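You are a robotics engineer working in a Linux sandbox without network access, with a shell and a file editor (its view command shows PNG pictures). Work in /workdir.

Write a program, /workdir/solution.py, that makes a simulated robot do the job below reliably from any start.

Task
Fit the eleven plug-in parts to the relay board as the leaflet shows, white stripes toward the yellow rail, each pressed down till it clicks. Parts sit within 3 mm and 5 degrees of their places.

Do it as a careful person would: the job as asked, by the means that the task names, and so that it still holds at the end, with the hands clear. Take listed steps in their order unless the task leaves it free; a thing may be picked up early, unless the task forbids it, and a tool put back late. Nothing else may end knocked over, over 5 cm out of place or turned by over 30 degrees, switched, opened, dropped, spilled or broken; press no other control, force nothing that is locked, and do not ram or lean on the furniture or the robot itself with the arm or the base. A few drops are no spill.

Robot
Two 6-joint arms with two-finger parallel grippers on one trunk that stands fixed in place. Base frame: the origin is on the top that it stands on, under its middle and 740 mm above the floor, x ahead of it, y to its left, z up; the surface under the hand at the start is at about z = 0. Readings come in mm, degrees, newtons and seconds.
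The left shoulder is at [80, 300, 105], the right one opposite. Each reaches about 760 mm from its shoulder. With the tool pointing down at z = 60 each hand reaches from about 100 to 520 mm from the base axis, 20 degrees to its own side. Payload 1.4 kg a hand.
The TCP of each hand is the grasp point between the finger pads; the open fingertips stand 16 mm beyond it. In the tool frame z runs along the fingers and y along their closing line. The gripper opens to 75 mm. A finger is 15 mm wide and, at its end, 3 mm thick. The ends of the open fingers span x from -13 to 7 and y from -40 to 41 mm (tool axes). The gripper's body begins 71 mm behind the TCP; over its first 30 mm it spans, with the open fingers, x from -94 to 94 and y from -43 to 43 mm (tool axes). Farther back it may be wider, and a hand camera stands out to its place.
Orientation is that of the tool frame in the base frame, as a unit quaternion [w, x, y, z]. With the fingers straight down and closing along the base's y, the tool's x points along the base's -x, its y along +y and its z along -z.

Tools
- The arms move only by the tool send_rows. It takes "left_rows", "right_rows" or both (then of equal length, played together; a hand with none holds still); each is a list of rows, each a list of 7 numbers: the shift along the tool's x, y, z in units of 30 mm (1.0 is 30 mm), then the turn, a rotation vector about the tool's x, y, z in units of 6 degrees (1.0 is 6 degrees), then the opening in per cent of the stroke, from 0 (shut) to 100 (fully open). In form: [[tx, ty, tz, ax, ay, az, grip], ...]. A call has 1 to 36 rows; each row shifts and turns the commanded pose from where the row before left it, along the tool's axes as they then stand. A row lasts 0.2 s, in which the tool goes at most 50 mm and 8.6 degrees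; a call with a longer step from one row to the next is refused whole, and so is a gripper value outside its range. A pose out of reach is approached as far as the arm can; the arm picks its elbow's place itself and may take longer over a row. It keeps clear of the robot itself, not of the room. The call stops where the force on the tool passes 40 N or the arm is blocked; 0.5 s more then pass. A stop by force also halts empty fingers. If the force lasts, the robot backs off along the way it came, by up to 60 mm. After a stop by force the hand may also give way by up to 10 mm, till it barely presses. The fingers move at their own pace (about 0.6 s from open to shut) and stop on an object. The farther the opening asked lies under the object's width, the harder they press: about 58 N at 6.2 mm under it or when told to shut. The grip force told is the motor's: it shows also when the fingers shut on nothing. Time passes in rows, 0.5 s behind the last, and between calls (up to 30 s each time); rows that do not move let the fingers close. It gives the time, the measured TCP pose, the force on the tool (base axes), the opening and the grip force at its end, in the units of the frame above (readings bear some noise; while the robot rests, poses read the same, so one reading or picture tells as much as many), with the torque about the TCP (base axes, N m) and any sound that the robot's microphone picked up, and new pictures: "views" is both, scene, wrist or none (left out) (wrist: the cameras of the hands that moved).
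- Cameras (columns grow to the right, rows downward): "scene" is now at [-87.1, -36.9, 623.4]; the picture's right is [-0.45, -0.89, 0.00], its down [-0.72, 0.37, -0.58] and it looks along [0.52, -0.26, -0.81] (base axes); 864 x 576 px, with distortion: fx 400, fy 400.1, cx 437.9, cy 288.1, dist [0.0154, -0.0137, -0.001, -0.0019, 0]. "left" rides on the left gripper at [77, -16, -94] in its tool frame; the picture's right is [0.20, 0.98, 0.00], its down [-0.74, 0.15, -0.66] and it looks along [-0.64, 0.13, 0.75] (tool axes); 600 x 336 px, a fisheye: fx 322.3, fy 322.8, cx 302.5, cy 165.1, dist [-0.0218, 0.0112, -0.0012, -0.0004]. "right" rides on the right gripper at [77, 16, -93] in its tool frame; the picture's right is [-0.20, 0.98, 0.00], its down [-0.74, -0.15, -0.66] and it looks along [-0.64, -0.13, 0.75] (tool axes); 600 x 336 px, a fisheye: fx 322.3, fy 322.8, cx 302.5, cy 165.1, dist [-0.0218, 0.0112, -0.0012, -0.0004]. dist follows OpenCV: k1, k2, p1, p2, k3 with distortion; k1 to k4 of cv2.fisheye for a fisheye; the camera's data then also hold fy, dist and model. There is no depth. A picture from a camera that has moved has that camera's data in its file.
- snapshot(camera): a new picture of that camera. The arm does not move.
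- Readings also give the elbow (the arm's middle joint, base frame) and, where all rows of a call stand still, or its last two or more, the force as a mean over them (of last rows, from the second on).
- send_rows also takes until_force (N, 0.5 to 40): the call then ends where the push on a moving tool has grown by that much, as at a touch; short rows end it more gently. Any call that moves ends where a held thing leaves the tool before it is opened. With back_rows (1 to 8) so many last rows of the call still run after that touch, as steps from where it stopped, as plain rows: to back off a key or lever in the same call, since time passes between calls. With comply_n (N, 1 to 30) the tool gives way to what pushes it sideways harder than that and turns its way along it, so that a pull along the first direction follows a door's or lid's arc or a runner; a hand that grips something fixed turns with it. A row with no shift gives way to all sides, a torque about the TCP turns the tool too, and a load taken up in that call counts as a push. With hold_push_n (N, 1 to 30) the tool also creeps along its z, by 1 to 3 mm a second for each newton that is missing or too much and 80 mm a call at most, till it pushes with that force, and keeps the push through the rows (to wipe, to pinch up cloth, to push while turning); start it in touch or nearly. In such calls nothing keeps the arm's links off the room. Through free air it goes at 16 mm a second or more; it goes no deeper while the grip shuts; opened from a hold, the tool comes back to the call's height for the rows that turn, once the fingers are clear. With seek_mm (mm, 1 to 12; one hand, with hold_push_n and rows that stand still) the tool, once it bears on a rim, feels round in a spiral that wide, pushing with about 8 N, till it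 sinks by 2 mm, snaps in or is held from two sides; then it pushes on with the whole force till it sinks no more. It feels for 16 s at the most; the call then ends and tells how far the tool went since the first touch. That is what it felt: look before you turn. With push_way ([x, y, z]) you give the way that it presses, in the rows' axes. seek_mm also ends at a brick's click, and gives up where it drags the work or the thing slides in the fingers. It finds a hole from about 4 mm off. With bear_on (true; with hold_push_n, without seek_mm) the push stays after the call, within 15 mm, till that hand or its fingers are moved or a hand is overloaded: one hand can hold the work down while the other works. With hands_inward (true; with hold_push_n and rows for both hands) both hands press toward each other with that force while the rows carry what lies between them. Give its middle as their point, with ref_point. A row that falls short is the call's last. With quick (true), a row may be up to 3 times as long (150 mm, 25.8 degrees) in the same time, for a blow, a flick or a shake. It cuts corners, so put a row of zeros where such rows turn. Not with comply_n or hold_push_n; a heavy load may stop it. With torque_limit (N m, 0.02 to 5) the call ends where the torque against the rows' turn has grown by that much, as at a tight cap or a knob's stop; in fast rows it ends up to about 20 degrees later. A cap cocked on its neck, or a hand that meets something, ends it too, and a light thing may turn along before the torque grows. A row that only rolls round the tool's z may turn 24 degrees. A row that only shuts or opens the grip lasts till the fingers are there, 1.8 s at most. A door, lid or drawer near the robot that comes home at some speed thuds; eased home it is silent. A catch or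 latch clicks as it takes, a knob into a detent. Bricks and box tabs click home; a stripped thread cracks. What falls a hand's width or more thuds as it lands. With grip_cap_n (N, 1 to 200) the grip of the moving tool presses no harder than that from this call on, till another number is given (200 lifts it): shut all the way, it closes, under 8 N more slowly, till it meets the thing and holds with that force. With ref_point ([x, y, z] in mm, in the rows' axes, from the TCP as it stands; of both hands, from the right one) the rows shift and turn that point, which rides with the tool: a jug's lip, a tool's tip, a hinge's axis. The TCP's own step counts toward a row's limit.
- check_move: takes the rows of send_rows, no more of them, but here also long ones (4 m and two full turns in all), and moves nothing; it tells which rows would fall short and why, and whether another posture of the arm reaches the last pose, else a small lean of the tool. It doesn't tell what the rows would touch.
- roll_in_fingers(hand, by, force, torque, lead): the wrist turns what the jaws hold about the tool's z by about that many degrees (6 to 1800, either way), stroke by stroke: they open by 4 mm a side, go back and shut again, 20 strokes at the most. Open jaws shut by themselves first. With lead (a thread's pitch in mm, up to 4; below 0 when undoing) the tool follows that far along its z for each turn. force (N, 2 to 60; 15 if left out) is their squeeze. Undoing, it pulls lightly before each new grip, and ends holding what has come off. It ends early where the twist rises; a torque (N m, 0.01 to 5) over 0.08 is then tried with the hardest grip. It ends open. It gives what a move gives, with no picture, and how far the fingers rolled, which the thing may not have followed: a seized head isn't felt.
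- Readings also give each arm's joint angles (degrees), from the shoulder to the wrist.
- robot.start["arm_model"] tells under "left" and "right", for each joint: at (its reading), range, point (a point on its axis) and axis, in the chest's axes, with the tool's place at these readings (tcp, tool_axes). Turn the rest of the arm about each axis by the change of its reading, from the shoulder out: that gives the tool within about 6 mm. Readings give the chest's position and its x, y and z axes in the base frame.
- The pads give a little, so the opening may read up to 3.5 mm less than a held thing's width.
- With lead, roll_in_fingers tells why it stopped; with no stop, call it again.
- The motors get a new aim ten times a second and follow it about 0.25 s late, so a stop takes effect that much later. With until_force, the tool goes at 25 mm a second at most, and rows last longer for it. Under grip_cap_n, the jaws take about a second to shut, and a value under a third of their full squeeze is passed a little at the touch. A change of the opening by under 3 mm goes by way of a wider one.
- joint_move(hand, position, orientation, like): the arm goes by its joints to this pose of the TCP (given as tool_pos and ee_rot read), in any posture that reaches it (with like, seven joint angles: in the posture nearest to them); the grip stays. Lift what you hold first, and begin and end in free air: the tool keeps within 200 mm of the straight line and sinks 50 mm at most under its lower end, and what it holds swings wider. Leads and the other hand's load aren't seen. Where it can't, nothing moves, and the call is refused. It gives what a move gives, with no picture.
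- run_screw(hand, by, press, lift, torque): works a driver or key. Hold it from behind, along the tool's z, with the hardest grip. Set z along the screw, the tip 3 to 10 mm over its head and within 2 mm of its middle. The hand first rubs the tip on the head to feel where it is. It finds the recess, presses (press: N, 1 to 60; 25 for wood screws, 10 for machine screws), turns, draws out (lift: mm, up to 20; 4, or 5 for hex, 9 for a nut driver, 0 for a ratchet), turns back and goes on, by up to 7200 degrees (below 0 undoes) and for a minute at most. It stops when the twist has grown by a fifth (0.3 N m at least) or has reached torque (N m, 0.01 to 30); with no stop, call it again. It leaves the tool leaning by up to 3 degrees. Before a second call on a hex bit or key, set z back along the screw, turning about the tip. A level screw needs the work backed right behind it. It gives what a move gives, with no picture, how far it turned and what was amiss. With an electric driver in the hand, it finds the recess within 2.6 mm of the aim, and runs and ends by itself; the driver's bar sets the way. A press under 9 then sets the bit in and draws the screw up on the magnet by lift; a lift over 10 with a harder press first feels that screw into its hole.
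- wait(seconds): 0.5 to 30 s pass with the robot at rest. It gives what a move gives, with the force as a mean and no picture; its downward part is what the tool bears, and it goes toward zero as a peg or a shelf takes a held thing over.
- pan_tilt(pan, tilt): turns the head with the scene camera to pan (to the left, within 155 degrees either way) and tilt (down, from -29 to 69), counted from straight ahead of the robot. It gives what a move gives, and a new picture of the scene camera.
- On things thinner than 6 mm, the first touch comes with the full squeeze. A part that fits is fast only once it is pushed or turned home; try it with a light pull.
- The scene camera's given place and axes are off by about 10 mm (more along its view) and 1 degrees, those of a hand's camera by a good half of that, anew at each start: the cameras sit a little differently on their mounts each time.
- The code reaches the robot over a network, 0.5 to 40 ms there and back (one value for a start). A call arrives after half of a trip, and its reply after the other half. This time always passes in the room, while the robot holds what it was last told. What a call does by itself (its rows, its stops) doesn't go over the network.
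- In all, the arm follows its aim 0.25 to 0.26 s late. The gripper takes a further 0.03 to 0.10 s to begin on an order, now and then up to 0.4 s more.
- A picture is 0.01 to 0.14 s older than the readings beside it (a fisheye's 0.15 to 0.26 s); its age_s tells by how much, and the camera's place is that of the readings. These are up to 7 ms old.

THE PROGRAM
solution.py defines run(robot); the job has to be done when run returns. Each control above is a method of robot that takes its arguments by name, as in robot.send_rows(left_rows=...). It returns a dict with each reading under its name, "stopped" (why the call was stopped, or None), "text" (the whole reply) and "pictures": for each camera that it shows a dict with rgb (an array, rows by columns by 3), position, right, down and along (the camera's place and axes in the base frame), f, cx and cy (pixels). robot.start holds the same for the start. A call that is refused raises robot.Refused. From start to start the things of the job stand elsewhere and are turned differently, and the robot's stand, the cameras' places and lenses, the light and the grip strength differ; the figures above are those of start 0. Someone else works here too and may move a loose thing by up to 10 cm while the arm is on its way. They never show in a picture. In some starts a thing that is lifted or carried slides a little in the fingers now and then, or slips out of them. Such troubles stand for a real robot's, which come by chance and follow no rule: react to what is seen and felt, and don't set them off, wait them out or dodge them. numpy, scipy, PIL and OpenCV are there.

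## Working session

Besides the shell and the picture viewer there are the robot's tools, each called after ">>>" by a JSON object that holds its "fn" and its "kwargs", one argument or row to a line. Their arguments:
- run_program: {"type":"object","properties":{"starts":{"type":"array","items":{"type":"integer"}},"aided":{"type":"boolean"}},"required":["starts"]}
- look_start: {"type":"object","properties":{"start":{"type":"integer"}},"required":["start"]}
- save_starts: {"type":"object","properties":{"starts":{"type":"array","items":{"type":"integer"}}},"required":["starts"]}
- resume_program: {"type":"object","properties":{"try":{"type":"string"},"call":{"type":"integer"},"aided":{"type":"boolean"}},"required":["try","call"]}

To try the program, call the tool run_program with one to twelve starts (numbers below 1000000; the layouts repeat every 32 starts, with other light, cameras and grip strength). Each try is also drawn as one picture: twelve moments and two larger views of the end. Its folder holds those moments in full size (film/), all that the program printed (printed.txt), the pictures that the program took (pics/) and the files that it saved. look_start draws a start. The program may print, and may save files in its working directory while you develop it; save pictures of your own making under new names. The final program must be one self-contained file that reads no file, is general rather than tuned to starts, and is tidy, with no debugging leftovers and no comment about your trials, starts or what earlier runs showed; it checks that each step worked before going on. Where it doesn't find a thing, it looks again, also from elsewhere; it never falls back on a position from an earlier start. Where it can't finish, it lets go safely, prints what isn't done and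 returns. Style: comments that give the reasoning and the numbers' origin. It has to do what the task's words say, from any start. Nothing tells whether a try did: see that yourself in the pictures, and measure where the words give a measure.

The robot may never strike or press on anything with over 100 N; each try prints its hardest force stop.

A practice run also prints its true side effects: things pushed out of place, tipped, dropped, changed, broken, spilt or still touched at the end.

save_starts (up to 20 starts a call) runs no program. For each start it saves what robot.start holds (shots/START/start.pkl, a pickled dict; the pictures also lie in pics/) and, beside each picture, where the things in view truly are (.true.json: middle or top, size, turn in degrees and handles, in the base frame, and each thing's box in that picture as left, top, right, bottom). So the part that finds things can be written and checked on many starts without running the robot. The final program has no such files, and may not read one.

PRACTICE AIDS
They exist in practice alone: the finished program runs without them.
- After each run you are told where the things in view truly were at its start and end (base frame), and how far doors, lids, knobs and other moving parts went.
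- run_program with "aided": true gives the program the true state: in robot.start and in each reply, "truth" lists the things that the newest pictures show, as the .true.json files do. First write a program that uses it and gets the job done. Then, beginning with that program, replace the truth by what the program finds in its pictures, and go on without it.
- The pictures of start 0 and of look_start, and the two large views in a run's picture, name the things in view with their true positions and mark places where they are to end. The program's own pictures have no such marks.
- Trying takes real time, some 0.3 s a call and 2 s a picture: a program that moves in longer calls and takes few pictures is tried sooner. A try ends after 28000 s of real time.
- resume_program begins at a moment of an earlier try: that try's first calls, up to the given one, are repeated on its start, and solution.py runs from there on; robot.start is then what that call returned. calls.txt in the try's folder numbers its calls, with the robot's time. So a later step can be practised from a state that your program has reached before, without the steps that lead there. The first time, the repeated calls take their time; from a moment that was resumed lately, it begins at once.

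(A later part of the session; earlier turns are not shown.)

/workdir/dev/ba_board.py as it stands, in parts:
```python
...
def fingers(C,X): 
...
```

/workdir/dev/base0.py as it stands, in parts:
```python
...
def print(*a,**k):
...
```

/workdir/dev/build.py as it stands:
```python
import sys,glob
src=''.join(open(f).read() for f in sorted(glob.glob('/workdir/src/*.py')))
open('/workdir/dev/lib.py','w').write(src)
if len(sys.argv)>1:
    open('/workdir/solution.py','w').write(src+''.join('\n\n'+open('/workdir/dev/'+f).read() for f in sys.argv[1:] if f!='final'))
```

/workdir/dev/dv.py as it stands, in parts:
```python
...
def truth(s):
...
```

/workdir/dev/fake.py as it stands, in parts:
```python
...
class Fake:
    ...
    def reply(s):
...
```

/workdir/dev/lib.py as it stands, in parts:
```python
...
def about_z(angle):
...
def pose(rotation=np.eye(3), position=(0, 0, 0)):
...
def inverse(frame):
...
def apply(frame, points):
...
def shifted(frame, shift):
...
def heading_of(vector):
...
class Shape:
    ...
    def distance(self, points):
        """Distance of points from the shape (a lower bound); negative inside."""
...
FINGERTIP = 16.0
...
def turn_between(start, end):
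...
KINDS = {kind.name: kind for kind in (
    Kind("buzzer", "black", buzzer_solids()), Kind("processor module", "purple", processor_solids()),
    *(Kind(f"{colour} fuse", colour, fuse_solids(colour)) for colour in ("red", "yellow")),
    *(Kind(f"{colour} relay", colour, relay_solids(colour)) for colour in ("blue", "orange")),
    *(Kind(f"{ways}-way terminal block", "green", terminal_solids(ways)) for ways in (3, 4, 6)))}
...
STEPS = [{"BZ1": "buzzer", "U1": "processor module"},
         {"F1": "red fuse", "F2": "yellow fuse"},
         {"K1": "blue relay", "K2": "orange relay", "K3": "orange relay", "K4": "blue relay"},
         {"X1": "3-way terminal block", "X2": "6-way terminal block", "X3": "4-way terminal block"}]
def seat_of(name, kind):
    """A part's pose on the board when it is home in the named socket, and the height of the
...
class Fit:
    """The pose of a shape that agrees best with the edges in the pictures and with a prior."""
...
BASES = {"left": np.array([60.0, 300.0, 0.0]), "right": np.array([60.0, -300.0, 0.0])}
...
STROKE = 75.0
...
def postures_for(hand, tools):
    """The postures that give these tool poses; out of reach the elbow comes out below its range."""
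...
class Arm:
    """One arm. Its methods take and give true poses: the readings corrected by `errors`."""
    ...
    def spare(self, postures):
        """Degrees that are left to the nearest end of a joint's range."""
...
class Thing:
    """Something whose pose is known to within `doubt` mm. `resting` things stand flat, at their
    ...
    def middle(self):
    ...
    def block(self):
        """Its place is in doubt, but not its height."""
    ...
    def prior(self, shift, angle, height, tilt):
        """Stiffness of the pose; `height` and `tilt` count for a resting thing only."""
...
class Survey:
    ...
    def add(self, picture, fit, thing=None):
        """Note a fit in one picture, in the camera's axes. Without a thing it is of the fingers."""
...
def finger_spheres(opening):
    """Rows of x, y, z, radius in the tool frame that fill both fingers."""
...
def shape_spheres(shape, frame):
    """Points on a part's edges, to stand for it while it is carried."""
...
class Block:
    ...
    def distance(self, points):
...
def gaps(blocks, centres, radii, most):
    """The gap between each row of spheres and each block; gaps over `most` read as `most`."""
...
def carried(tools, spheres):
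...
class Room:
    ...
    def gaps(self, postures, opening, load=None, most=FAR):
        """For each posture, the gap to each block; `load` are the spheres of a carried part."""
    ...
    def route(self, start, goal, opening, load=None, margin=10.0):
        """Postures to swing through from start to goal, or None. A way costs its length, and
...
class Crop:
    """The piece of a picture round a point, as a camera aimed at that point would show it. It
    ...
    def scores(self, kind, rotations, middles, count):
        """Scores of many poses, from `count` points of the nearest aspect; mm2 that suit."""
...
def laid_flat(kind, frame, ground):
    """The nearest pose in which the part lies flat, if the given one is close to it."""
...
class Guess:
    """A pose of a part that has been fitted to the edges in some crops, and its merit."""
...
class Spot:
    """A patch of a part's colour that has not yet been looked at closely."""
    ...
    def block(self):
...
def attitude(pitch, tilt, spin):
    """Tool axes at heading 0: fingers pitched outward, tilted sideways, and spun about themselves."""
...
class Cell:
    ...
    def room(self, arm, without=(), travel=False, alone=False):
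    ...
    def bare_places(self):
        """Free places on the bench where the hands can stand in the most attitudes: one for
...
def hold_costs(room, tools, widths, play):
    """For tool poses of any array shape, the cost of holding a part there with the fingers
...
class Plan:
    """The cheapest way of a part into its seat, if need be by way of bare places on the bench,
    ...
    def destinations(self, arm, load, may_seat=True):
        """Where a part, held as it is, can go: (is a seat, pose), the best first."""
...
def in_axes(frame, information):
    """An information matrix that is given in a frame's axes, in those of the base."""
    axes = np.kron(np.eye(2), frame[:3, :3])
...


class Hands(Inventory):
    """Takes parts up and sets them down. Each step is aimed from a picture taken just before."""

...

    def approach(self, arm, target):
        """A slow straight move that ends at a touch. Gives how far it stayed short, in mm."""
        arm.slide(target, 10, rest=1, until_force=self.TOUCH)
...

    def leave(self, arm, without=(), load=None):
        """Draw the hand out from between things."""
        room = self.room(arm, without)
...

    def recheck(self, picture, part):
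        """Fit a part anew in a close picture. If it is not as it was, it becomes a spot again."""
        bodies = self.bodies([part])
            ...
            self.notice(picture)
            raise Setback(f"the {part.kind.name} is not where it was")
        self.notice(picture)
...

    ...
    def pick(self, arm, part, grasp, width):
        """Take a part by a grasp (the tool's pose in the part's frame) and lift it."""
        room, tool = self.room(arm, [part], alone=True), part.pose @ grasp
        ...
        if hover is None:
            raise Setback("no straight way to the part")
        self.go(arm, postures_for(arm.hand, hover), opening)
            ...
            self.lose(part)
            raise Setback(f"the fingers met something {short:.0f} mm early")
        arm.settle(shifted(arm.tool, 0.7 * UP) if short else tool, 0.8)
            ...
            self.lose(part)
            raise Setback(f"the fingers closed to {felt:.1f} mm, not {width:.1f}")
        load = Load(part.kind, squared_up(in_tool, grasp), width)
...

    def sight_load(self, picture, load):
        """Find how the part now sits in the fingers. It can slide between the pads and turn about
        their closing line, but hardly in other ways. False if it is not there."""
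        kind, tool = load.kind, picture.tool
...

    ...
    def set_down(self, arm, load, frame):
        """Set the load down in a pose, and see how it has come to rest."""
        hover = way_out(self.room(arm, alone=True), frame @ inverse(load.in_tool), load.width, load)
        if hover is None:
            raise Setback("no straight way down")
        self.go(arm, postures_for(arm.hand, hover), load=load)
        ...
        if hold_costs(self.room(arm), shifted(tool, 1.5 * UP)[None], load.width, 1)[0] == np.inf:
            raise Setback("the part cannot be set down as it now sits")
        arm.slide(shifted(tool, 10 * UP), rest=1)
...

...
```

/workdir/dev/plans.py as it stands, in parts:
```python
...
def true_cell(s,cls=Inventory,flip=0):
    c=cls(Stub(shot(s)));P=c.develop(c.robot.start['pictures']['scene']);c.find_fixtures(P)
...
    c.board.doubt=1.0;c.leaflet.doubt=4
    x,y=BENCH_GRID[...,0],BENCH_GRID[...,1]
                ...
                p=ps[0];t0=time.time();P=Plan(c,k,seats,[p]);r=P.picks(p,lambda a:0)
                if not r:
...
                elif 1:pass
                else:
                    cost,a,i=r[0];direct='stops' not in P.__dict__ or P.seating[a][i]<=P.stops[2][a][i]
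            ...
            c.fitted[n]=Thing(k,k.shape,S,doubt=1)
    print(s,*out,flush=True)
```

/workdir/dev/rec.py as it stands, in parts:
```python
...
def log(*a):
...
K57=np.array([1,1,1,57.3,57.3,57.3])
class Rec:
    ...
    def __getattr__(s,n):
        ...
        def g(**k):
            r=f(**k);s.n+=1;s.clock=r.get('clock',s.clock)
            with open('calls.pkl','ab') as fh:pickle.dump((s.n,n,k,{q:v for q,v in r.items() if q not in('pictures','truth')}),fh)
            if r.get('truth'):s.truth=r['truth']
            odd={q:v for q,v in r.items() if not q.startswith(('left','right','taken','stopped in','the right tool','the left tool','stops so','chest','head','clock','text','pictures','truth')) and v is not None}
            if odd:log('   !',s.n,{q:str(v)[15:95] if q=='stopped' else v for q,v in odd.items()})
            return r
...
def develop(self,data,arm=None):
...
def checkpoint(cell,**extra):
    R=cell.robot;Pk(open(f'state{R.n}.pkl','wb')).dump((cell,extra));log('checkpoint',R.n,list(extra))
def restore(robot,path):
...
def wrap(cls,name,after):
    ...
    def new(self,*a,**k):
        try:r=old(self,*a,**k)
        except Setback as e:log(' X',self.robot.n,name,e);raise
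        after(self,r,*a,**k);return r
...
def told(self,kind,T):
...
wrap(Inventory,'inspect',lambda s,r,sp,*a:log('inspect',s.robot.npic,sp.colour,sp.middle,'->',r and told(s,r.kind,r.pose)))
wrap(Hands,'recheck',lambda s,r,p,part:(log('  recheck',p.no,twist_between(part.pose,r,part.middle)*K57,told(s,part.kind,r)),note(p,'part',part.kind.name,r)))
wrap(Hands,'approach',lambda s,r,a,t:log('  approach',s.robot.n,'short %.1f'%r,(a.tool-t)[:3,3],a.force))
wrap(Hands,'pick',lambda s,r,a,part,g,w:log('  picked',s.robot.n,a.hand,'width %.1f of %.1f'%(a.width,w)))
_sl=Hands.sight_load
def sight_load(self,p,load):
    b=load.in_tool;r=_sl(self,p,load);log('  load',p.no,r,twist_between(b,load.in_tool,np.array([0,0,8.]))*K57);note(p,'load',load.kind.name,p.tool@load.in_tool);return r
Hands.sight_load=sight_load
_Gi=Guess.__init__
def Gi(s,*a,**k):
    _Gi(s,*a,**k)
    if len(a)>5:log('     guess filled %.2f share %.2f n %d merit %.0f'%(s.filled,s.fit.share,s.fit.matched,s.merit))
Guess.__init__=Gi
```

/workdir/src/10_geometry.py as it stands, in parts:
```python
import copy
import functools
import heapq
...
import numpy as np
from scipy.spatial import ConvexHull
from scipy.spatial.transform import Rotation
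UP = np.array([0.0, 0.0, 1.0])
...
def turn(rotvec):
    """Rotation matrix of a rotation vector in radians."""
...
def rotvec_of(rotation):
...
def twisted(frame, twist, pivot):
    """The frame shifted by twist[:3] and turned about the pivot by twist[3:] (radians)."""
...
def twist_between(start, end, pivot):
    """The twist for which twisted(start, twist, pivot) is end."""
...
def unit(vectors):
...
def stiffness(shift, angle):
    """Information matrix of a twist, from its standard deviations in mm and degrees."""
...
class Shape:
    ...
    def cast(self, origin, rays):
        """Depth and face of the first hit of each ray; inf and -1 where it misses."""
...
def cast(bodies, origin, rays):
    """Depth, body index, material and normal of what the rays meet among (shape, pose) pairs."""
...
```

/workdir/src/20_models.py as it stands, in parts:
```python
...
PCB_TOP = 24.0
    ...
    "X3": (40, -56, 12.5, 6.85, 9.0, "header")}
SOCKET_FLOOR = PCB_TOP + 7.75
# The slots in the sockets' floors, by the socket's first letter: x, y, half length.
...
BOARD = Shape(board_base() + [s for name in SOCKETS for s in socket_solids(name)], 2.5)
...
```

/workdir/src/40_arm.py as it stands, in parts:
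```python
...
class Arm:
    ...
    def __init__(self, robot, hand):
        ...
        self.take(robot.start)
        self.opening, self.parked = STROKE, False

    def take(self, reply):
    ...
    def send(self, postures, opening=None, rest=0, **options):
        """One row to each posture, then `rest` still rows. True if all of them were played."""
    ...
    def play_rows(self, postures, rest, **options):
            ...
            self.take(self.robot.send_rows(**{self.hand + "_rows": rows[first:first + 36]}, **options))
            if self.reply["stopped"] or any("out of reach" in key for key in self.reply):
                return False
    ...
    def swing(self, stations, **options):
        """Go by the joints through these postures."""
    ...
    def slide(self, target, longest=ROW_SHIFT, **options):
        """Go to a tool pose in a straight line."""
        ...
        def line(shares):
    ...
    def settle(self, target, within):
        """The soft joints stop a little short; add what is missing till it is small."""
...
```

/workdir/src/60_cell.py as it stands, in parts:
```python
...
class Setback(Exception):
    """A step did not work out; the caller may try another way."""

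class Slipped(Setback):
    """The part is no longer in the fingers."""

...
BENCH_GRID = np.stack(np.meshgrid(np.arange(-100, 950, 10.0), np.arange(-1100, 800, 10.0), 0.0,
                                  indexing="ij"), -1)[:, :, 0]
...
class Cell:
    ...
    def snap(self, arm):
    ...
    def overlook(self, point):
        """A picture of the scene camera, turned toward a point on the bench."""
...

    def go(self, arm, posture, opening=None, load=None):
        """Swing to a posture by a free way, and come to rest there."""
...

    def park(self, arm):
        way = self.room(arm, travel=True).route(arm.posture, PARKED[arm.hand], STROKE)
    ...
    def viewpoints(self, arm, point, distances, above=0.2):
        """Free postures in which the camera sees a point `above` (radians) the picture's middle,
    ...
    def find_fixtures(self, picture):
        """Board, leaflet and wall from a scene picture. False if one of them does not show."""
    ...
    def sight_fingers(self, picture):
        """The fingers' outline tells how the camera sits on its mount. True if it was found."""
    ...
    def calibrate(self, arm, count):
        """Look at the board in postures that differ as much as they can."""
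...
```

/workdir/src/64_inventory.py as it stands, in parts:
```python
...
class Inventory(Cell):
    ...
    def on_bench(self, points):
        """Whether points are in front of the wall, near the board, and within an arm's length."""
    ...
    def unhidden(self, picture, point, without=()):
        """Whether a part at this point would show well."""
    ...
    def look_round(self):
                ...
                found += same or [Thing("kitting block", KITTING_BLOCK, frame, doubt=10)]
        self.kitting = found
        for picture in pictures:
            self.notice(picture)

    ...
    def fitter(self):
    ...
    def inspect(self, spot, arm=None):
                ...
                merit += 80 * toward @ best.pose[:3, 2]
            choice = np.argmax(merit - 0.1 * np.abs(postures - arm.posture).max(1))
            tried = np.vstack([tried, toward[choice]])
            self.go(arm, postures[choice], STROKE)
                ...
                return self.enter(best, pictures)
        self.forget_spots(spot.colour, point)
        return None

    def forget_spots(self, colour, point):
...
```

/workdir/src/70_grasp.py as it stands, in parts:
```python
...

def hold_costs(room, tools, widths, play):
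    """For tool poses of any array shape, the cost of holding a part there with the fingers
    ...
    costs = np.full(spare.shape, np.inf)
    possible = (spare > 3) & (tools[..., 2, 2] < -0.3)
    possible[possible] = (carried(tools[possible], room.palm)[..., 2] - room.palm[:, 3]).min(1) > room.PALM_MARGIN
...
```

```bash
cd /workdir; export OMP_NUM_THREADS=1 OPENBLAS_NUM_THREADS=1
cat > src/72_rough.py <<'E'

# ---------------------------------------------------------------- parts that lie awkwardly

FINE_ATTITUDES = np.array([attitude(*angles) for angles in itertools.product(
    np.arange(-45, 83, 7.5), range(-45, 46, 15), range(-110, 111, 10))])


def grid_in(low, high, step):
    ticks = [np.linspace(a, b, int((b - a) / step) + 1 + (b > a)) for a, b in zip(low, high)]
    return np.array(list(itertools.product(*ticks)))


def rough_grasps(room, part):
    """Grasps that are only good for fetching a part: on any two opposite faces, and up to 35
    degrees askew. Gives (cost, tool pose, room that the part needs between the fingers)."""
    arm, shape, kind = room.arm, part.shape, part.kind
    body = np.vstack([points for material, points in shape.solids if material == kind.colour])
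    bulk = grid_in(shape.low, shape.high, 3)
    bulk = np.vstack([bulk[shape.distance(bulk) < 0.5], shape.hull])
    steps = np.array(list(itertools.product(np.arange(-14, 14.1, 2), [0], np.arange(-16, 13, 1.5))))
    tools, widths, costs = [], [], []
    for axes in about_z(heading_of(part.middle - arm.base)) @ FINE_ATTITUDES:
        closing = np.abs(axes[:, 1] @ part.pose[:3, :3])
        across = closing.argmax()
        tool = pose(axes, part.middle - FINGERTIP * axes[:, 2])
        if closing[across] < 0.81 or arm.spare(postures_for(arm.hand, shifted(tool, -14 * axes[:, 2]))) < 0:
            continue
        to_tool, covered = inverse(tool) @ part.pose, []
        for end in (shape.low, shape.high):
            low, high = np.where(np.arange(3) == across, end, [body.min(0) + 1, body.max(0) - 1])
            x, _, z = np.moveaxis(apply(to_tool, grid_in(low, high, 2)) - steps[:, None], -1, 0)
            covered.append(4 * ((np.abs(x + 0.6) < 6) & (z < FINGERTIP - 1.5) & (z > -10)).sum(1))
        area = np.minimum(*covered)
        x, y, z = np.moveaxis(apply(to_tool, bulk) - steps[area > 18, None], -1, 0)
        passed = (z < FINGERTIP + 1) & (x < 8) & (x > -9 - 0.85 * np.maximum(14 - z, 0))
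        near, far = np.where(passed, y, 99).min(1), np.where(passed, y, -99).max(1)
        places = steps[area > 18] + np.outer((near + far) / 2, [0, 1, 0])
        tools += [shifted(tool, axes @ place) for place in places]
        widths += list(2 * np.ceil((far - near) / 2))
        costs += list(16 / np.sqrt(area[area > 18]) + 12 * (1 - closing[across]) + (across == 2))
    if not tools:
        return []
    tools, widths, costs = np.array(tools), np.array(widths), np.array(costs)
    tips = np.array([carried(tools, np.array([(x, 0, FINGERTIP)]))[:, 0, 2] for x in (-6.6, 5.4)]).min(0)
    keep = np.flatnonzero((tips - np.abs(tools[:, 2, 1]) * (widths / 2 + 4) > 0.5) & (widths < STROKE - 8)
                          & (arm.spare(postures_for(arm.hand, tools)) > 3))
    keep = np.random.default_rng(0).permutation(keep)[:15000]
    costs = costs[keep] + hold_costs(room, tools[keep], widths[keep], 1.5)
    return [(costs[i], tools[keep[i]], widths[keep[i]]) for i in np.argsort(costs)[:300] if costs[i] < np.inf]
E
python3 - <<'E'
s=open('dev/plans.py').read()
s=s.replace("""                if not r:out.append(f"{n}:NONE(r{min(np.linalg.norm(p.middle-b) for b in BASES.values()):.0f},t{p.t['tilt']},seat{min(v.min() for v in P.seating.values()):.1f})")
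""","""                if not r:
                    t0=time.time();g=sum((rough_grasps(rm,p) for rm in P.rooms.values()),[]);g.sort(key=lambda e:e[0])
                    out.append(f"{n}:{'rough%.1f/%d'%(g[0][0],len(g)) if g else 'NONE'}(r{min(np.linalg.norm((p.middle-b)[:2]) for b in BASES.values()):.0f},t{p.t['tilt']},{time.time()-t0:.0f}s)")
                elif 1:pass
""")
s=s.replace("    c.board.doubt=1.5;","""    kb=[t for t in truth(s) if t['name']=='kitting block'];fam=[(325,-300,-90),(325,-200,-90),(442,-195,-45),(371,-195,-45),(371,-124,-45),(371,-266,-45)]
    f=min(fam,key=lambda f:np.linalg.norm(c.board.pose[:2,3]-f[:2]));c.board.pose=pose(about_z(f[2]),(*f[:2],0))
    c.board.doubt=1.0;""").replace("pl=c.bare_places();print(s,'board',c.board.pose[:2,3].round(),round(heading_of(c.board.pose[:,0])),'places',[p[:2].astype(int).tolist() for p in pl],'%.1fs'%(time.time()-t0))","pass").replace("print('   ',*out","print(s,*out")
open('dev/plans.py','w').write(s)
E
python3 dev/build.py
(python3 dev/plans.py $(seq 0 15) > /tmp/p1.txt 2>&1 & python3 dev/plans.py $(seq 16 31) > /tmp/p2.txt 2>&1; wait); cat /tmp/p1.txt /tmp/p2.txt | grep ' '
```

```text
0 F2:rough3.7/300(r356,t88,5s)
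2 X2:rough4.2/19(r708,t0,3s)
3 K4:rough2.1/300(r686,t0,3s)
6 F1:rough3.4/600(r350,t94,7s) F2:rough4.3/286(r464,t88,5s)
7 X1:rough3.5/453(r184,t0,9s)
8 F2:rough3.6/169(r598,t88,2s)
9 F2:rough3.9/44(r160,t88,7s)
10 U1:rough7.2/2(r733,t0,3s)
11 X3:rough2.0/600(r186,t0,11s)
12 F2:rough3.1/300(r405,t107,5s)
13 X2:NONE(r382,t0,12s)
14 F2:rough3.2/300(r274,t88,4s)
15 F2:NONE(r711,t88,2s) X2:rough1.5/300(r599,t0,5s)
16 K4:rough4.9/24(r736,t90,3s)
18 U1:rough6.5/4(r745,t0,2s) F2:rough3.7/87(r589,t88,3s) X2:NONE(r733,t0,2s)
19 K4:rough4.5/67(r717,t0,3s)
20 BZ1:rough1.8/600(r299,t90,11s) F2:rough4.6/4(r609,t88,2s)
21 F1:rough3.8/494(r329,t86,6s) F2:NONE(r756,t88,1s) X2:rough3.0/300(r515,t90,6s)
22 U1:rough3.8/43(r716,t0,3s) F2:rough2.6/300(r532,t88,3s)
23 F2:rough2.7/318(r240,t108,4s)
24 F1:rough4.3/45(r225,t88,6s) F2:rough3.4/229(r544,t88,3s)
25 U1:rough9.3/1(r719,t0,4s) F2:rough4.5/25(r613,t88,3s)
27 F2:rough3.0/300(r517,t88,5s) K4:rough4.1/69(r727,t0,2s)
28 F1:rough3.0/370(r150,t88,7s)
29 K4:NONE(r744,t0,2s)
30 F2:NONE(r731,t88,1s) K1:rough1.9/600(r432,t90,19s)
31 U1:rough3.0/300(r675,t0,5s) F2:rough2.9/300(r485,t123,6s)
```

```bash
cd /workdir; export OMP_NUM_THREADS=1 OPENBLAS_NUM_THREADS=1
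cat >> src/72_rough.py <<'E'


def drag_shifts(room, part):
    """Shifts along the bench that a part has room for, the most useful first: away from what
    stands around it, and to between 230 and 600 mm from the arm's base."""
    outline = shape_spheres(part.shape, shifted(part.pose, 1.5 * UP))[:, :3]
    blocks = [block for block in room.blocks[:-1] if block.distance(part.middle * [1, 1, 0] + outline[:, 2].min() * UP)
              > 1.6 or block.distance(part.middle) < 0]
    found = []
    for heading, length in itertools.product(range(0, 360, 15), (30, 45, 65)):
        shift = length * about_z(heading)[:, 0]
        free = gaps(blocks, outline + np.linspace(0, 1, 8)[:, None, None] * shift, 0, 20).min(1)
        reach = np.linalg.norm((part.middle + shift - room.arm.base)[:2])
        if free[1:].min() > min(free[0], 2) - 0.2:
            found.append((free[-1] - 0.6 * max(reach - 600, 230 - reach, 0) - 0.05 * length, heading, length, shift))
    return [entry[-1] for entry in sorted(found, reverse=True)]


def drag_touches(room, part, shift):
    """Tool poses in which the shut fingertips bear on a part's top and can make the shift."""
    arm, eye = room.arm, part.middle + 900 * UP
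    rays = unit(part.middle + grid_in((-24, -24, 0), (24, 24, 0), 2) - eye)
    depth, body, _, normal = cast([part.body], eye, rays)
    points = eye + rays * depth[:, None]
    on_top = (body == 0) & (normal[:, 2] > 0.7)
    on_top &= points[:, 2] > points[on_top, 2].max(initial=0) - (4 if part.resting else 12)
    inset = cv2.distanceTransform(on_top.reshape(25, 25).astype(np.uint8), cv2.DIST_L2, 3).ravel() * 2
    points, inset = points[inset > 3], inset[inset > 3]
    # Pressed behind its middle, a part is less ready to tip; but the tips must stay on it.
    offsets = (points - part.middle) @ about_z(heading_of(shift))
    merit = np.minimum(inset, 6) - 0.1 * np.abs(offsets[:, 0] + 5) - 0.5 * np.abs(offsets[:, 1])
    points, merit = points[merit > merit.max(initial=-99) - 5], merit[merit > merit.max(initial=-99) - 5]
    axes = about_z(heading_of(part.middle - arm.base)) @ FINE_ATTITUDES
    axes = axes[(axes[:, 2, 0] < 0.15 - 0.9 * axes[:, 2, 2]) & (axes[:, 2, 0] > -0.9)]
    corners = axes @ np.array([(x, y, FINGERTIP - 1) for x in (-6.6, 5.4) for y in (-2.9, 2.9)]).T
    weights = np.exp(-corners[:, 2:] / 0.7)
    tools = np.tile(np.eye(4), (len(points), len(axes), 1, 1))
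    tools[..., :3, :3] = axes
    tools[..., :3, 3] = points[:, None] - (corners * weights).sum(2) / weights.sum(2)
    costs = np.repeat(-0.3 * merit, len(axes))
    tools = tools.reshape(-1, 4, 4)
    keep = np.flatnonzero(arm.spare(postures_for(arm.hand, tools)) > 3)
    keep = np.random.default_rng(0).permutation(keep)[:4000]
    tools, costs = tools[keep], costs[keep]
    # The hand follows the part down if that gives way.
    for move in (0 * UP, shift / 2 - 3 * UP, shift - 5 * UP):
        costs = costs + hold_costs(room, pose(position=move) @ tools, 0.0, 0, steepest=0.1) / 3
    return [tools[i] for i in np.argsort(costs)[:40] if costs[i] < np.inf]
E
python3 - <<'E'
s=open('src/70_grasp.py').read()
s=s.replace("def hold_costs(room, tools, widths, play):","def hold_costs(room, tools, widths, play, steepest=0.3):").replace("(tools[..., 2, 2] < -0.3)","(tools[..., 2, 2] < -steepest)")
open('src/70_grasp.py','w').write(s)
s=open('src/20_models.py').read()
s=s.replace("SOCKET_FLOOR = PCB_TOP + 7.75","SOCKET_FLOOR = PCB_TOP + 8.3")
open('src/20_models.py','w').write(s)
s=open('src/40_arm.py').read()
s=s.replace('''        self.opening, self.parked = STROKE, False
''','''        self.opening, self.parked, self.sounds = STROKE, False, ""
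''')
s=s.replace('''            if self.reply["stopped"] or any(''','''            self.sounds += " " + self.reply.get("heard", "")
            if self.reply["stopped"] or any(''')
open('src/40_arm.py','w').write(s)
E
cat > src/78_hands.py <<'E'

# ------------------------------------------------------------------------ handling parts

def in_axes(frame, information):
    """An information matrix that is given in a frame's axes, in those of the base."""
    axes = np.kron(np.eye(2), frame[:3, :3])
    return axes @ information @ axes.T


class Hands(Inventory):
    """Takes parts up and sets them down. Each step is aimed from a picture taken just before."""

    TOUCH = 8.0     # N; the joints' friction alone shows as up to 5 N in a slow move

    def approach(self, arm, target):
        """A slow straight move that ends at a touch. Gives how far it stayed short, in mm."""
        arm.slide(target, 10, rest=1, until_force=self.TOUCH)
        return np.linalg.norm(arm.tool[:3, 3] - target[:3, 3]) if arm.reply["stopped"] else 0.0

    def leave(self, arm, without=()):
        """Draw the hand out from between things."""
        room = self.room(arm, without)
        for distance in (40, 20):
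            end = way_out(room, arm.tool, arm.width, arm.load, distance)
            if end is not None:
                return arm.slide(end, 14, rest=1)
        return arm.slide(shifted(arm.tool, -30 * arm.tool[:3, 2]), 10, rest=1)

    def recheck(self, picture, part):
        """Fit a part anew in a close picture. If it is not as it was, it becomes a spot again."""
        bodies = self.bodies([part])
        crops = [Crop(picture, part.middle, part.kind.colour, bodies)]
        guess = Guess(part.kind, part.pose, part.resting, crops, bodies, part.prior(2.5, 3, 0.6, 0.7))
        there = guess.fit.share > 0.35 and guess.filled + guess.fit.share > 1.1
        if not there:
            self.lose(part)
        self.notice(picture)
        if not there:
            raise Setback(f"the {part.kind.name} is not where it was")
        return guess.pose

    def lose(self, part, shift=0.0):
        """The part has to be looked at again before anything more is done with it."""
        if part in self.parts:
            self.parts.remove(part)
        self.spots.append(Spot(part.kind.colour, part.middle + shift, 500))

    def reach_for(self, arm, part, tool, opening):
        """Bring the fingers to a pose at a part, aimed anew from 40 mm away. Gives the part's
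        pose in the tool frame."""
        hover = way_out(self.room(arm, [part], alone=True), tool, opening)
        if hover is None:
            raise Setback("no straight way to the part")
        self.go(arm, postures_for(arm.hand, hover), opening)
        way = hover[:3, 3] - tool[:3, 3]
        seen = self.recheck(self.snap(arm), part)
        tool = within_reach(arm, seen @ inverse(part.pose) @ tool)
        arm.slide(within_reach(arm, shifted(tool, 0.7 * way)), rest=1)
        short = self.approach(arm, tool)
        if short > 4:
            self.leave(arm, [part])
            self.lose(part)
            raise Setback(f"the fingers met something {short:.0f} mm early")
        arm.settle(shifted(arm.tool, 0.7 * UP) if short else tool, 1.2)
        return inverse(arm.tool) @ seen

    def pick(self, arm, part, grasp, width, rough=False):
        """Take a part by a grasp (the tool's pose in the part's frame) and lift it."""
        room, tool = self.room(arm, [part], alone=True), part.pose @ grasp
        # Open as wide as leaves the fingers as far from other things as from the part.
        plays = np.array([8, 6, 4.5, 3, 2, 1.5])
        free = [room.gaps(postures_for(arm.hand, tool[None]), width + 2 * play)[0] for play in plays]
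        free = [gap[:-1].min() if gap[-1] > min(free[-1][-1], 1.5) - 0.3 else -1 for gap in free]
        opening = min(width + 2 * plays[np.argmax(np.minimum(free, plays))], STROKE)
        in_tool = self.reach_for(arm, part, tool, opening)
        arm.send([], opening=0, rest=1, grip_cap_n=25 if rough else 200)
        # The pads give by up to 3.5 mm.
        if not (arm.width > 4 if rough else width - 4.5 < arm.width < width + 2.5):
            felt = arm.width
            arm.send([], opening=opening, rest=1)
            self.leave(arm, [part])
            self.lose(part)
            raise Setback(f"the fingers closed to {felt:.1f} mm, not {width:.1f}")
        self.parts.remove(part)
        arm.load = Load(part.kind, in_tool if rough else squared_up(in_tool, grasp), arm.width + 1 if rough else width)
        self.leave(arm)
        self.check_grip(arm)

    def check_grip(self, arm):
        """If the fingers have closed on nothing, the part is sought under them."""
        load = arm.load
        if load and (arm.width < min(4, load.width - 5) or "left the" in (arm.reply["stopped"] or "")):
            arm.load = None
            self.spots.append(Spot(load.kind.colour, arm.tool[:3, 3] * [1, 1, 0] + 12 * UP, 500))
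            raise Setback(f"the {load.kind.name} has slipped out")

    def sight_load(self, picture, load):
        """Find how the part now sits in the fingers. It can slide between the pads and turn about
        their closing line, but hardly in other ways. False if it is not made out."""
        kind, tool = load.kind, picture.tool
        expected, pivot = tool @ load.in_tool, apply(tool, (0, 0, 8))
        bodies = self.bodies()
        crop = Crop(picture, apply(expected, kind.shape.middle), kind.colour, bodies)
        slides = np.array(list(itertools.product(np.arange(-10, 10.1, 2), [0], np.arange(-8, 12.1, 2)))) @ tool[:3, :3].T
        turned = np.array([twisted(expected, np.r_[0, 0, 0, np.radians(angle) * tool[:3, 1]], pivot)
                           for angle in range(-40, 41, 5)])
        rotations = np.repeat(turned[:, :3, :3], len(slides), 0)
        middles = ((turned @ [*kind.shape.middle, 1])[:, None, :3] + slides).reshape(-1, 3)
        best = crop.scores(kind, rotations, middles, 400).argmax()
        slid = pose(rotations[best], middles[best] - rotations[best] @ kind.shape.middle)
        kept, moved = (Guess(kind, start, False, [crop], bodies, in_axes(tool, stiffness([s, 0.5, s], [1, 2 * s, 1])))
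                       for start, s in ((expected, 1.0), (slid, 3)))
        guess = moved if moved.merit > 1.06 * kept.merit and moved.fit.share > kept.fit.share else kept
        load.in_tool = inverse(tool) @ guess.pose
        return guess.fit.share > 0.35 and guess.filled + guess.fit.share > 0.9

    def look_at_load(self, arm):
        """A picture in which the load has been found anew."""
        self.check_grip(arm)
        picture = self.snap(arm)
        if abs(arm.width - arm.load.width + 1) > 3.5 or not self.sight_load(picture, arm.load):
            raise Setback(f"the {arm.load.kind.name} sits amiss in the fingers")
        return picture

    def set_down(self, arm, frame):
        """Set the load down in a pose, and see how it has come to rest."""
        load = arm.load
        hover = way_out(self.room(arm, alone=True), frame @ inverse(load.in_tool), load.width, load)
        if hover is None:
            raise Setback("no straight way down")
        self.go(arm, postures_for(arm.hand, hover))
        picture = self.look_at_load(arm)
        self.notice(picture, [load.body(picture.tool)])
        tool = frame @ inverse(load.in_tool)
        if hold_costs(self.room(arm), shifted(tool, 1.5 * UP)[None], load.width, 1)[0] == np.inf:
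            raise Setback("the part cannot be set down as it now sits")
        arm.slide(shifted(tool, 7 * UP), 14, rest=1)
        part = self.lower_and_release(arm, tool)
        flat = laid_flat(load.kind, part.pose, self.ground)
        if flat is not None:
            part.pose, part.resting = flat, True
        part.pose = self.recheck(self.snap(arm), part)

    def lower_and_release(self, arm, tool):
        """Lower the load till it bears on the bench, and let go of it."""
        load = arm.load
        self.approach(arm, shifted(tool, -1 * UP))
        if not arm.reply["stopped"]:
            arm.bear([arm.tool] * 2, [-2 * UP] * 2, load.in_tool[:3, 3])
        self.check_grip(arm)
        part = Thing(load.kind, load.kind.shape, arm.tool @ load.in_tool, False, 1.5)
        arm.load = None
        arm.send([], opening=load.width + 12, rest=1)
        self.leave(arm)
        self.parts.append(part)
        return part

    def put_aside(self, arm):
        """Set the load down on a bare place just as it hangs in the fingers."""
        load, room = arm.load, self.room(arm, alone=True)
        # The fingers may also be brought nearer to upright, by turning about their closing line.
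        axes = np.array([about_z(heading) @ turn(share * rotvec_of(turn_between(arm.tool[:3, 2], -UP))) @ arm.tool[:3, :3]
                         for share in (0, 0.3, 0.6, 1) for heading in range(0, 360, 15)])
        lowest = np.vstack([load.spheres, finger_spheres(load.width + 12)])
        heights = -(axes[:, 2] @ lowest[:, :3].T - lowest[:, 3]).min(1)
        tools = np.array([[pose(rotation, place + (height + 0.5) * UP) for rotation, height in zip(axes, heights)]
                          for place in self.bare_places()]).reshape(-1, len(axes), 4, 4)
        costs = hold_costs(room, tools, load.width, 6) + np.repeat([0, 3, 5, 6], 24)
        costs += np.linalg.norm(tools[..., :3, 3] - self.fitter.base, axis=-1) / 200
        for index in np.argsort(costs.ravel())[:30]:
            tool = tools.reshape(-1, 4, 4)[index]
            hover = way_out(room, tool, load.width, load) if costs.flat[index] < np.inf else None
            if hover is not None and self.can_go(arm, postures_for(arm.hand, hover)):
                self.go(arm, postures_for(arm.hand, hover))
                self.approach(arm, shifted(tool, 4 * UP))
                return self.lose(self.lower_and_release(arm, arm.tool if arm.reply["stopped"] else shifted(tool, -3 * UP)))
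        raise Setback("no place to put the part")

    def drag(self, arm, part, tool, shift):
        """Draw a part along the bench: the fingertips grip better on it than it does on the bench."""
        raised = shifted(tool, 3 * UP)
        self.reach_for(arm, part, raised, 0.0)
        start, tip = shifted(arm.tool, -3 * UP), (0, 0, FINGERTIP)
        shares = np.r_[0, 0, 0, np.linspace(0, 1, int(np.linalg.norm(shift) / 3))]
        arm.bear([shifted(start, share * shift) for share in shares], [-4 * UP + 2 * unit(shift) * (share > 0) for share in shares], tip)
        gone = (arm.tool - start)[:3, 3] * [1, 1, 0]
        self.leave(arm, [part])
        self.lose(part, gone)


def within_reach(arm, tool):
    """The pose itself, or one up to 6 mm nearer to the arm's base if that is needed."""
    inward = unit((arm.base - tool[:3, 3]) * [1, 1, 0])
    for distance in np.arange(0, 6.1, 0.5):
        if arm.spare(postures_for(arm.hand, shifted(tool, distance * inward))) > 0.5:
            return shifted(tool, distance * inward)
    raise Setback("the part is out of reach")
E
cat > src/82_job.py <<'E'

# ------------------------------------------------------------------------------- the job

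class Job(Hands):
    """Fits the parts one by one, in the leaflet's order."""

    def __init__(self, robot):
        super().__init__(robot)
        self.calibrated = set()
        # Grasps that were tried to no avail, by kind: the arm, and the tool's pose.
        self.failures = collections.defaultdict(list)

    def prepare(self):
        """Find the fixtures, calibrate the arm that has the board, and spot the parts."""
        pictures = self.robot.start["pictures"]
        picture = self.develop(pictures["scene"])
        for hand, arm in self.arms.items():
            self.sight_fingers(self.develop(pictures[hand], arm))
        for heading in (0, -35, 35, -70, 70, None):
            if self.find_fixtures(picture):
                break
            if heading is None:
                raise Setback("the board or the leaflet is not to be seen")
            picture = self.overlook(400 * about_z(heading)[:, 0])
        self.look_round()
        self.make_ready(self.fitter)
        self.board.doubt = 1.0
        self.look_round()

    def make_ready(self, arm):
        if arm not in self.calibrated:
            self.calibrate(arm, 7 if arm is self.fitter else 5)
            self.calibrated.add(arm)

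    # ---- finding

    def known(self, kind):
        """A part of this kind whose pose is known, after looking at the spots of its colour."""
        for _ in range(8):
            parts = [part for part in self.parts if part.kind is kind]
            spots = [spot for spot in self.spots if spot.colour == kind.colour]
            if parts or not spots:
                break
            self.examine(min(spots, key=lambda spot: np.linalg.norm(spot.middle - self.fitter.tool[:3, 3])))
        return parts[0] if parts else None

    def examine(self, spot):
        for arm in sorted(self.arms.values(), key=lambda arm: arm is not self.nearest_arm(spot.middle)):
            if np.linalg.norm(spot.middle - arm.base) < 800:
                self.make_ready(arm)
                part = self.inspect(spot, arm)
                if part or not self.seen_unclearly:
                    return part
        self.forget_spots(spot.colour, spot.middle)
        return None

    def find(self, kind):
        """A part of this kind. Failing that, look round with the head, and then with the hands at
        all that the head cannot see to be bare bench."""
        part = self.known(kind)
        if not part:
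            self.look_round()
            part = self.known(kind)
        hidden = BENCH_GRID[self.on_bench(BENCH_GRID) & ~self.clear_now]
        while not part and len(hidden) > 12:
            crowd = [len(near) for near in KDTree(hidden).query_ball_point(hidden, 90)]
            point = hidden[np.argmax(crowd)]
            arm = self.nearest_arm(point)
            postures, toward, merit = self.viewpoints(arm, point + 12 * UP, (220, 280), 0.2)
            looked_at = np.linalg.norm(hidden - point, axis=1) < 60
            for choice in np.argsort(-150 * toward[:, 2] - merit)[:5]:
                if self.can_go(arm, postures[choice], STROKE):
                    self.go(arm, postures[choice], STROKE)
                    picture = self.snap(arm)
                    self.notice(picture)
                    looked_at |= [np.linalg.norm(other - point) < 130 and self.unhidden(picture, other + 12 * UP)
                                  for other in hidden]
                    break
            hidden, part = hidden[~looked_at], self.known(kind)
        if not part:
            raise Missing(f"no {kind.name} is to be found")
        return part

    # ---- bringing a part to its socket

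    def seats(self, name, kind):
        seat = self.board.pose @ seat_of(name, kind)[0]
        return np.array([seat] if kind.striped else [seat, seat @ pose(about_z(180))])

    def shunned(self, arm, kind, tools):
        """A cost for grasps that are like ones that have failed."""
        costs = np.zeros(len(tools))
        for hand, tool in self.failures[kind]:
            turned = np.abs(tools[:, :3, :3] - tool[:3, :3]).sum((1, 2))
            costs += (hand is arm) * 4 * np.exp(-turned / 1.5) * (np.linalg.norm(tools[:, :3, 3] - tool[:3, 3], axis=1) < 50)
        return costs

    def advance(self, name, part):
        """One step with a part: into its socket, or to where that is easier."""
        kind = part.kind
        for spot in [spot for spot in self.spots if np.linalg.norm(spot.middle - part.middle) < 75]:
            if spot in self.spots:
                self.examine(spot)
        if part not in self.parts:
            return
        plan = Plan(self, kind, self.seats(name, kind), [part])
        tools = part.pose @ plan.grasps.frames
        picks = plan.picks(part, lambda arm: self.shunned(arm, kind, tools) + (arm is not self.fitter))
        for _, arm, index in picks[:25]:
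            if self.can_reach(arm, plan.rooms[arm], tools[index], plan.grasps.widths[index] + 6):
                self.failures[kind].append((arm, tools[index]))
                self.pick(arm, part, plan.grasps.frames[index], plan.grasps.widths[index])
                return self.deliver(arm, name, plan, plan.grasps.seating[index])
        return self.shift_roughly(part, plan.rooms)

    def can_reach(self, arm, room, tool, opening):
        hover = way_out(room, tool, opening)
        if hover is not None and self.can_go(arm, postures_for(arm.hand, hover), opening):
            self.make_ready(arm)
            return True
        return False

    def shift_roughly(self, part, rooms):
        """Fetch or drag a part that no proper grasp can take where it lies."""
        kind, options = part.kind, []
        for arm, room in rooms.items():
            found = rough_grasps(room, part)
            shunned = self.shunned(arm, kind, np.array([tool for _, tool, _ in found]).reshape(-1, 4, 4))
            options += [(cost + extra, arm, tool, width, None) for (cost, tool, width), extra in zip(found, shunned)]
            for rank, shift in enumerate(drag_shifts(room, part)[:12:3]):
                tools = np.array(drag_touches(room, part, shift)).reshape(-1, 4, 4)
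                costs = 5 + rank / 2 + np.arange(len(tools)) / 40 + self.shunned(arm, kind, tools)
                options += [(cost, arm, tool, 0.0, shift) for cost, tool in zip(costs, tools)]
        for _, arm, tool, width, shift in sorted(options, key=lambda option: option[0])[:150]:
            if self.can_reach(arm, rooms[arm], tool, width and width + 3):
                self.failures[kind].append((arm, tool))
                if shift is not None:
                    return self.drag(arm, part, tool, shift)
                self.pick(arm, part, inverse(part.pose) @ tool, width, rough=True)
                return self.put_aside(arm)
        self.lose(part)
        raise Setback(f"no way to get at the {kind.name}")

    def deliver(self, arm, name, plan, may_seat):
        load = arm.load
        self.look_at_load(arm)
        for is_seat, frame in plan.destinations(arm, load, may_seat):
            tool = frame @ inverse(load.in_tool)
            hover = shifted(tool, 32 * UP) if is_seat else way_out(plan.rooms[arm], tool, load.width, load)
            if hover is not None and self.can_go(arm, postures_for(arm.hand, hover)):
                if not is_seat:
                    return self.set_down(arm, frame)
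                self.go(arm, postures_for(arm.hand, hover))
                return self.insert(arm, name, inverse(self.board.pose) @ frame)
        raise Setback(f"the {load.kind.name} cannot go anywhere as it is held")

    # ---- plugging in

    def aim(self, arm, seat):
        """The tool's pose when the load is home, from one picture of both load and socket."""
        picture = self.look_at_load(arm)
        others = [*self.bodies([self.board]), arm.load.body(picture.tool)]
        fit = Fit([picture], BOARD, self.board.pose, stiffness(2.5, 0.8), (8, 5, 3, 2, 2), others,
                  pivot=apply(self.board.pose, seat[:3, 3]))
        target = (fit.pose if fit.share > 0.3 else self.board.pose) @ seat @ inverse(arm.load.in_tool)
        if hold_costs(self.room(arm), shifted(target, 2 * UP)[None], arm.load.width, 0.5)[0] == np.inf:
            raise Setback(f"the {arm.load.kind.name} cannot be seated as it now sits")
        return target

    def insert(self, arm, name, seat):
        """Plug the load into its socket, from above it, till it clicks."""
        load = arm.load
        arm.slide(shifted(self.aim(arm, seat), 19 * UP), rest=1)
        for _ in range(3):
            target = self.aim(arm, seat)
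            arm.slide(shifted(target, 16 * UP), rest=1)
            arm.settle(shifted(target, 13 * UP), 1.0)
            arm.slide(shifted(target, 9 * UP), 2, rest=1)
            if self.push_home(arm, target):
                break
            arm.slide(shifted(target, 20 * UP), 6, rest=1)
        else:
            self.leave(arm)
            raise Setback(f"the {load.kind.name} does not go into {name}")
        arm.load = None
        arm.send([], opening=load.width + 7, rest=1)
        self.leave(arm)
        self.fitted[name] = Thing(load.kind, load.kind.shape, self.board.pose @ seat, doubt=0.5)

    def push_home(self, arm, target):
        """Let the pins feel for their slots, then press harder and harder. True at the click."""
        pins, arm.sounds = arm.load.in_tool[:3, 3], ""
        start = shifted(target, 7 * UP)
        arm.bear([start], [-3 * UP], pins, rest=2)
        for sideways in (1.6, 2.4, 3.2):
            # Against the friction of pins and joints, 2.4 N move the part about 3 mm.
            angles = np.radians(np.arange(30, 361, 30))
            circle = np.c_[sideways * np.cos(angles), sideways * np.sin(angles), np.full(12, -3)]
            arm.bear([start] * 13, [*circle, -3 * UP], pins)
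            self.check_grip(arm)
            here = arm.tool
            for force in (7, 12, 17, 22, 27):
                if "snap" in arm.sounds:
                    break
                before = arm.tool[2, 3]
                arm.bear([shifted(here, (target[2, 3] + 1 - here[2, 3]) * UP)], [-force * UP], pins)
                # Pins that stand on the socket's floor are not forced.
                if force >= 12 and arm.tool[2, 3] > max(before - 1, target[2, 3] + 5):
                    break
            if "snap" in arm.sounds:
                return True
        return False

    # ---- the whole

    def tidy_hands(self):
        """After a setback, nothing stays in the fingers."""
        for arm in self.arms.values():
            for _ in range(3):
                if arm.load:
                    try:
                        self.check_grip(arm)
                        self.put_aside(arm)
                    except Setback as setback:
                        print(f"setback: {setback}")

    def fit(self, name, kind):
        for _ in range(16):
            try:
                self.advance(name, self.find(kind))
            except Missing:
                raise
            except Setback as setback:
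                print(f"setback at {name}: {setback}")
                self.tidy_hands()
            if name in self.fitted:
                self.failures[kind].clear()
                return
        raise Setback(f"the {kind.name} could not be fitted")

    def work(self):
        self.prepare()
        for step in STEPS:
            for name, kind in step.items():
                try:
                    self.fit(name, KINDS[kind])
                except Setback as setback:
                    print(f"{name} is not done: {setback}")
        for arm in self.arms.values():
            if not arm.parked:
                self.park(arm)


def run(robot):
    Job(robot).work()
E
python3 - <<'E'
s=open('src/10_geometry.py').read()
s=s.replace("import copy\n","import collections\nimport copy\n").replace("import ConvexHull","import ConvexHull, KDTree")
open('src/10_geometry.py','w').write(s)
s=open('src/40_arm.py').read()
s=s.replace('''self.opening, self.parked, self.sounds = STROKE, False, ""''','''self.opening, self.parked, self.load, self.sounds = STROKE, False, None, ""''')
open('src/40_arm.py','w').write(s)
s=open('src/60_cell.py').read()
s=s.replace('''class Slipped(Setback):
    """The part is no longer in the fingers."""''','''class Missing(Setback):
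    """A part is nowhere to be seen."""''')
a=s.index("    def go(self");b=s.index("    def park(")
s=s[:a]+'''    def way_to(self, arm, posture, opening=None, alone=False):
        if arm.spare(posture) < 0:
            return None
        wide = arm.load.width if arm.load else max(arm.opening if opening is None else opening, arm.width)
        room = self.room(arm, travel=True, alone=alone)
        return room.route(arm.posture, posture, wide, arm.load and arm.load.spheres)

    def can_go(self, arm, posture, opening=None):
        return self.way_to(arm, posture, opening, alone=True) is not None

    def go(self, arm, posture, opening=None):
        """Swing to a posture by a free way, and come to rest there."""
        for other in self.arms.values():
            if other is not arm and not other.parked:
                self.park(other)
        arm.parked = False
        for _ in range(3):
            way = self.way_to(arm, posture, opening)
            if way is None:
                raise Setback("no free way")
            arrived = arm.swing(way, opening=opening, rest=1)
            self.check_grip(arm)
            if arrived:
                return
            if arm.reply["stopped"]:
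                break
        raise Setback(f"the {arm.hand} arm did not arrive: {arm.reply['stopped']}")

    def check_grip(self, arm):
        """If the part has left the fingers, it is sought under them."""
        load = arm.load
        if load and (arm.width < min(4, load.width - 5) or "left the" in (arm.reply["stopped"] or "")):
            arm.load = None
            self.spots.append(Spot(load.kind.colour, arm.tool[:3, 3] * [1, 1, 0] + 12 * UP, 500))
            raise Setback(f"the {load.kind.name} has slipped out")

'''+s[b:]
open('src/60_cell.py','w').write(s)
s=open('src/78_hands.py').read()
a=s.index("    def check_grip(self");b=s.index("    def sight_load(")
s=s[:a]+s[b:]
open('src/78_hands.py','w').write(s)
s=open('src/64_inventory.py').read()
s=s.replace('''        self.kitting = found
''','''        self.kitting = found
        self.clear_now = np.any([picture.bare for picture in pictures], 0)
''')
s=s.replace('''            choice = np.argmax(merit - 0.1 * np.abs(postures - arm.posture).max(1))
''','''            order = np.argsort(0.1 * np.abs(postures - arm.posture).max(1) - merit)[:8]
            choice = next((index for index in order if self.can_go(arm, postures[index], STROKE)), None)
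            if choice is None:
                break
''')
s=s.replace('''        self.forget_spots(spot.colour, point)
        return None
''','''        self.seen_unclearly = not len(tried) or bool(best and best.filled > 0.5)
        self.forget_spots(spot.colour, point)
        return None
''')
open('src/64_inventory.py','w').write(s)
s=open('dev/rec.py').read()
s=s.replace("wrap(Hands,'pick',lambda s,r,a,part,g,w:log('  picked',s.robot.n,a.hand,'width %.1f of %.1f'%(a.width,w)))","""wrap(Hands,'pick',lambda s,r,a,part,g,w,rough=False:log('  picked',s.robot.n,a.hand,'rough'*rough,'width %.1f of %.1f'%(a.width,w),apply(g,(0,0,16)),g[:3,2]))
wrap(Hands,'drag',lambda s,r,a,part,t,sh:log('  dragged',s.robot.n,a.hand,sh,t[:3,2],t[:3,0],a.read))
wrap(Hands,'put_aside',lambda s,r,a:log('  aside',s.robot.n,s.spots[-1].middle))
wrap(Hands,'set_down',lambda s,r,a,f:log('  set down',s.robot.n))
wrap(Inventory,'look_round',lambda s,r:log('look round',s.robot.npic,[(q.colour,*map(int,q.middle[:2])) for q in s.spots],len(s.kitting)))
_ph=Job.push_home
def push_home(self,arm,target):
    tr=[];ob=Arm.bear
    def bear(a,T,F,*x,**k):
        r=ob(a,T,F,*x,**k);tr.append('%s%.0f:%.1f'%('o'*(len(F)>1),-F[-1][2],a.tool[2,3]-target[2,3])+('!' if 'snap' in a.reply.get('heard','') else ''));return r
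    Arm.bear=bear
    try:r=_ph(self,arm,target)
    finally:Arm.bear=ob
    log('  push',self.robot.n,arm.load.kind.name,r,*tr,'end',twist_between(target,arm.tool,(target@arm.load.in_tool)[:3,3])*K57,'F',arm.force,'z',target[:3,2]);return r
Job.push_home=push_home
_fit=Job.fit
def fit(self,name,kind):
    log('==',name,'call',self.robot.n,'pic',self.robot.npic,'t %.0f cpu %.0f'%(self.robot.clock,time.process_time()));checkpoint(self);_fit(self,name,kind)
Job.fit=fit
def print(*a):log('PRINT',*a)
_run=run
def run(robot):
    try:_run(Rec(robot))
    except Exception:log(traceback.format_exc());builtins.print('CRASH')
    log('== end cpu %.0f'%time.process_time())""")
s=s.replace("log('checkpoint',R.n,list(extra))","").replace("dump((cell,extra));","dump((cell,extra))").replace("if odd:log(","if odd and odd!={'heard':'snap'} and 'as much as was asked' not in str(odd):log(")
s=s.replace("wrap(Hands,'approach',lambda s,r,a,t:log('  approach',s.robot.n,'short %.1f'%r,(a.tool-t)[:3,3],a.force))","wrap(Hands,'approach',lambda s,r,a,t:r and log('  approach',s.robot.n,'short %.1f'%r,(a.tool-t)[:3,3]))")
s=s.replace("log('     guess filled %.2f share %.2f n %d merit %.0f'%(s.filled,s.fit.share,s.fit.matched,s.merit))","GS.append('%.2f/%.2f/%.0f'%(s.filled,s.fit.share,s.merit))").replace("_Gi=Guess.__init__","GS=[]\n_Gi=Guess.__init__")
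s=s.replace("log('  load',p.no,r,twist_between(b,load.in_tool,np.array([0,0,8.]))*K57)","log('  load',p.no,r,twist_between(b,load.in_tool,np.array([0,0,8.]))*K57,*GS[-2:])").replace("*K57,told(s,part.kind,r))","*K57,GS[-1],told(s,part.kind,r))")
s=s.replace("except Setback as e:log(' X',self.robot.n,name,e);raise","except Setback as e:log(' X',self.robot.n,self.robot.npic,name,e,*GS[-1:]);raise")
open('dev/rec.py','w').write(s)
E
cat > dev/exp9.py <<'E'
def run(robot):
    robot=Rec(robot)
    try:
        c=Job(robot);c.prepare()
        far=[s for s in c.spots if min(np.linalg.norm((s.middle-b)[:2]) for b in BASES.values())>690]
        for s in far:
            part=c.examine(s)
            for _ in range(3):
                if not part:break
                checkpoint(c,part=part)
                name=next(n for st in STEPS for n in st if st[n]==part.kind.name)
                try:c.advance(name,part)
                except Setback as e:log('setback',e);c.tidy_hands()
                if name in c.fitted:break
                part=c.known(part.kind)
    except Exception:log(traceback.format_exc())
E
python3 dev/build.py rec.py exp9.py; rm -rf tmp/smoke; timeout 500 python3 dev/smoke.py 21 | cut -c1-200 | tail -5
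```

```text
board 16 right FAIL
board 17 right FAIL
look round 20 [('orange', 293, 211), ('blue', 87, 76), ('orange', 420, -9), ('green', 565, -287), ('black', 426, 96), ('red', 305, -81), ('purple', 627, -243), ('yellow', 794, -332), ('blue', 388, -31
inspect 21 yellow [ 794.4 -332.5   12. ] -> None
```

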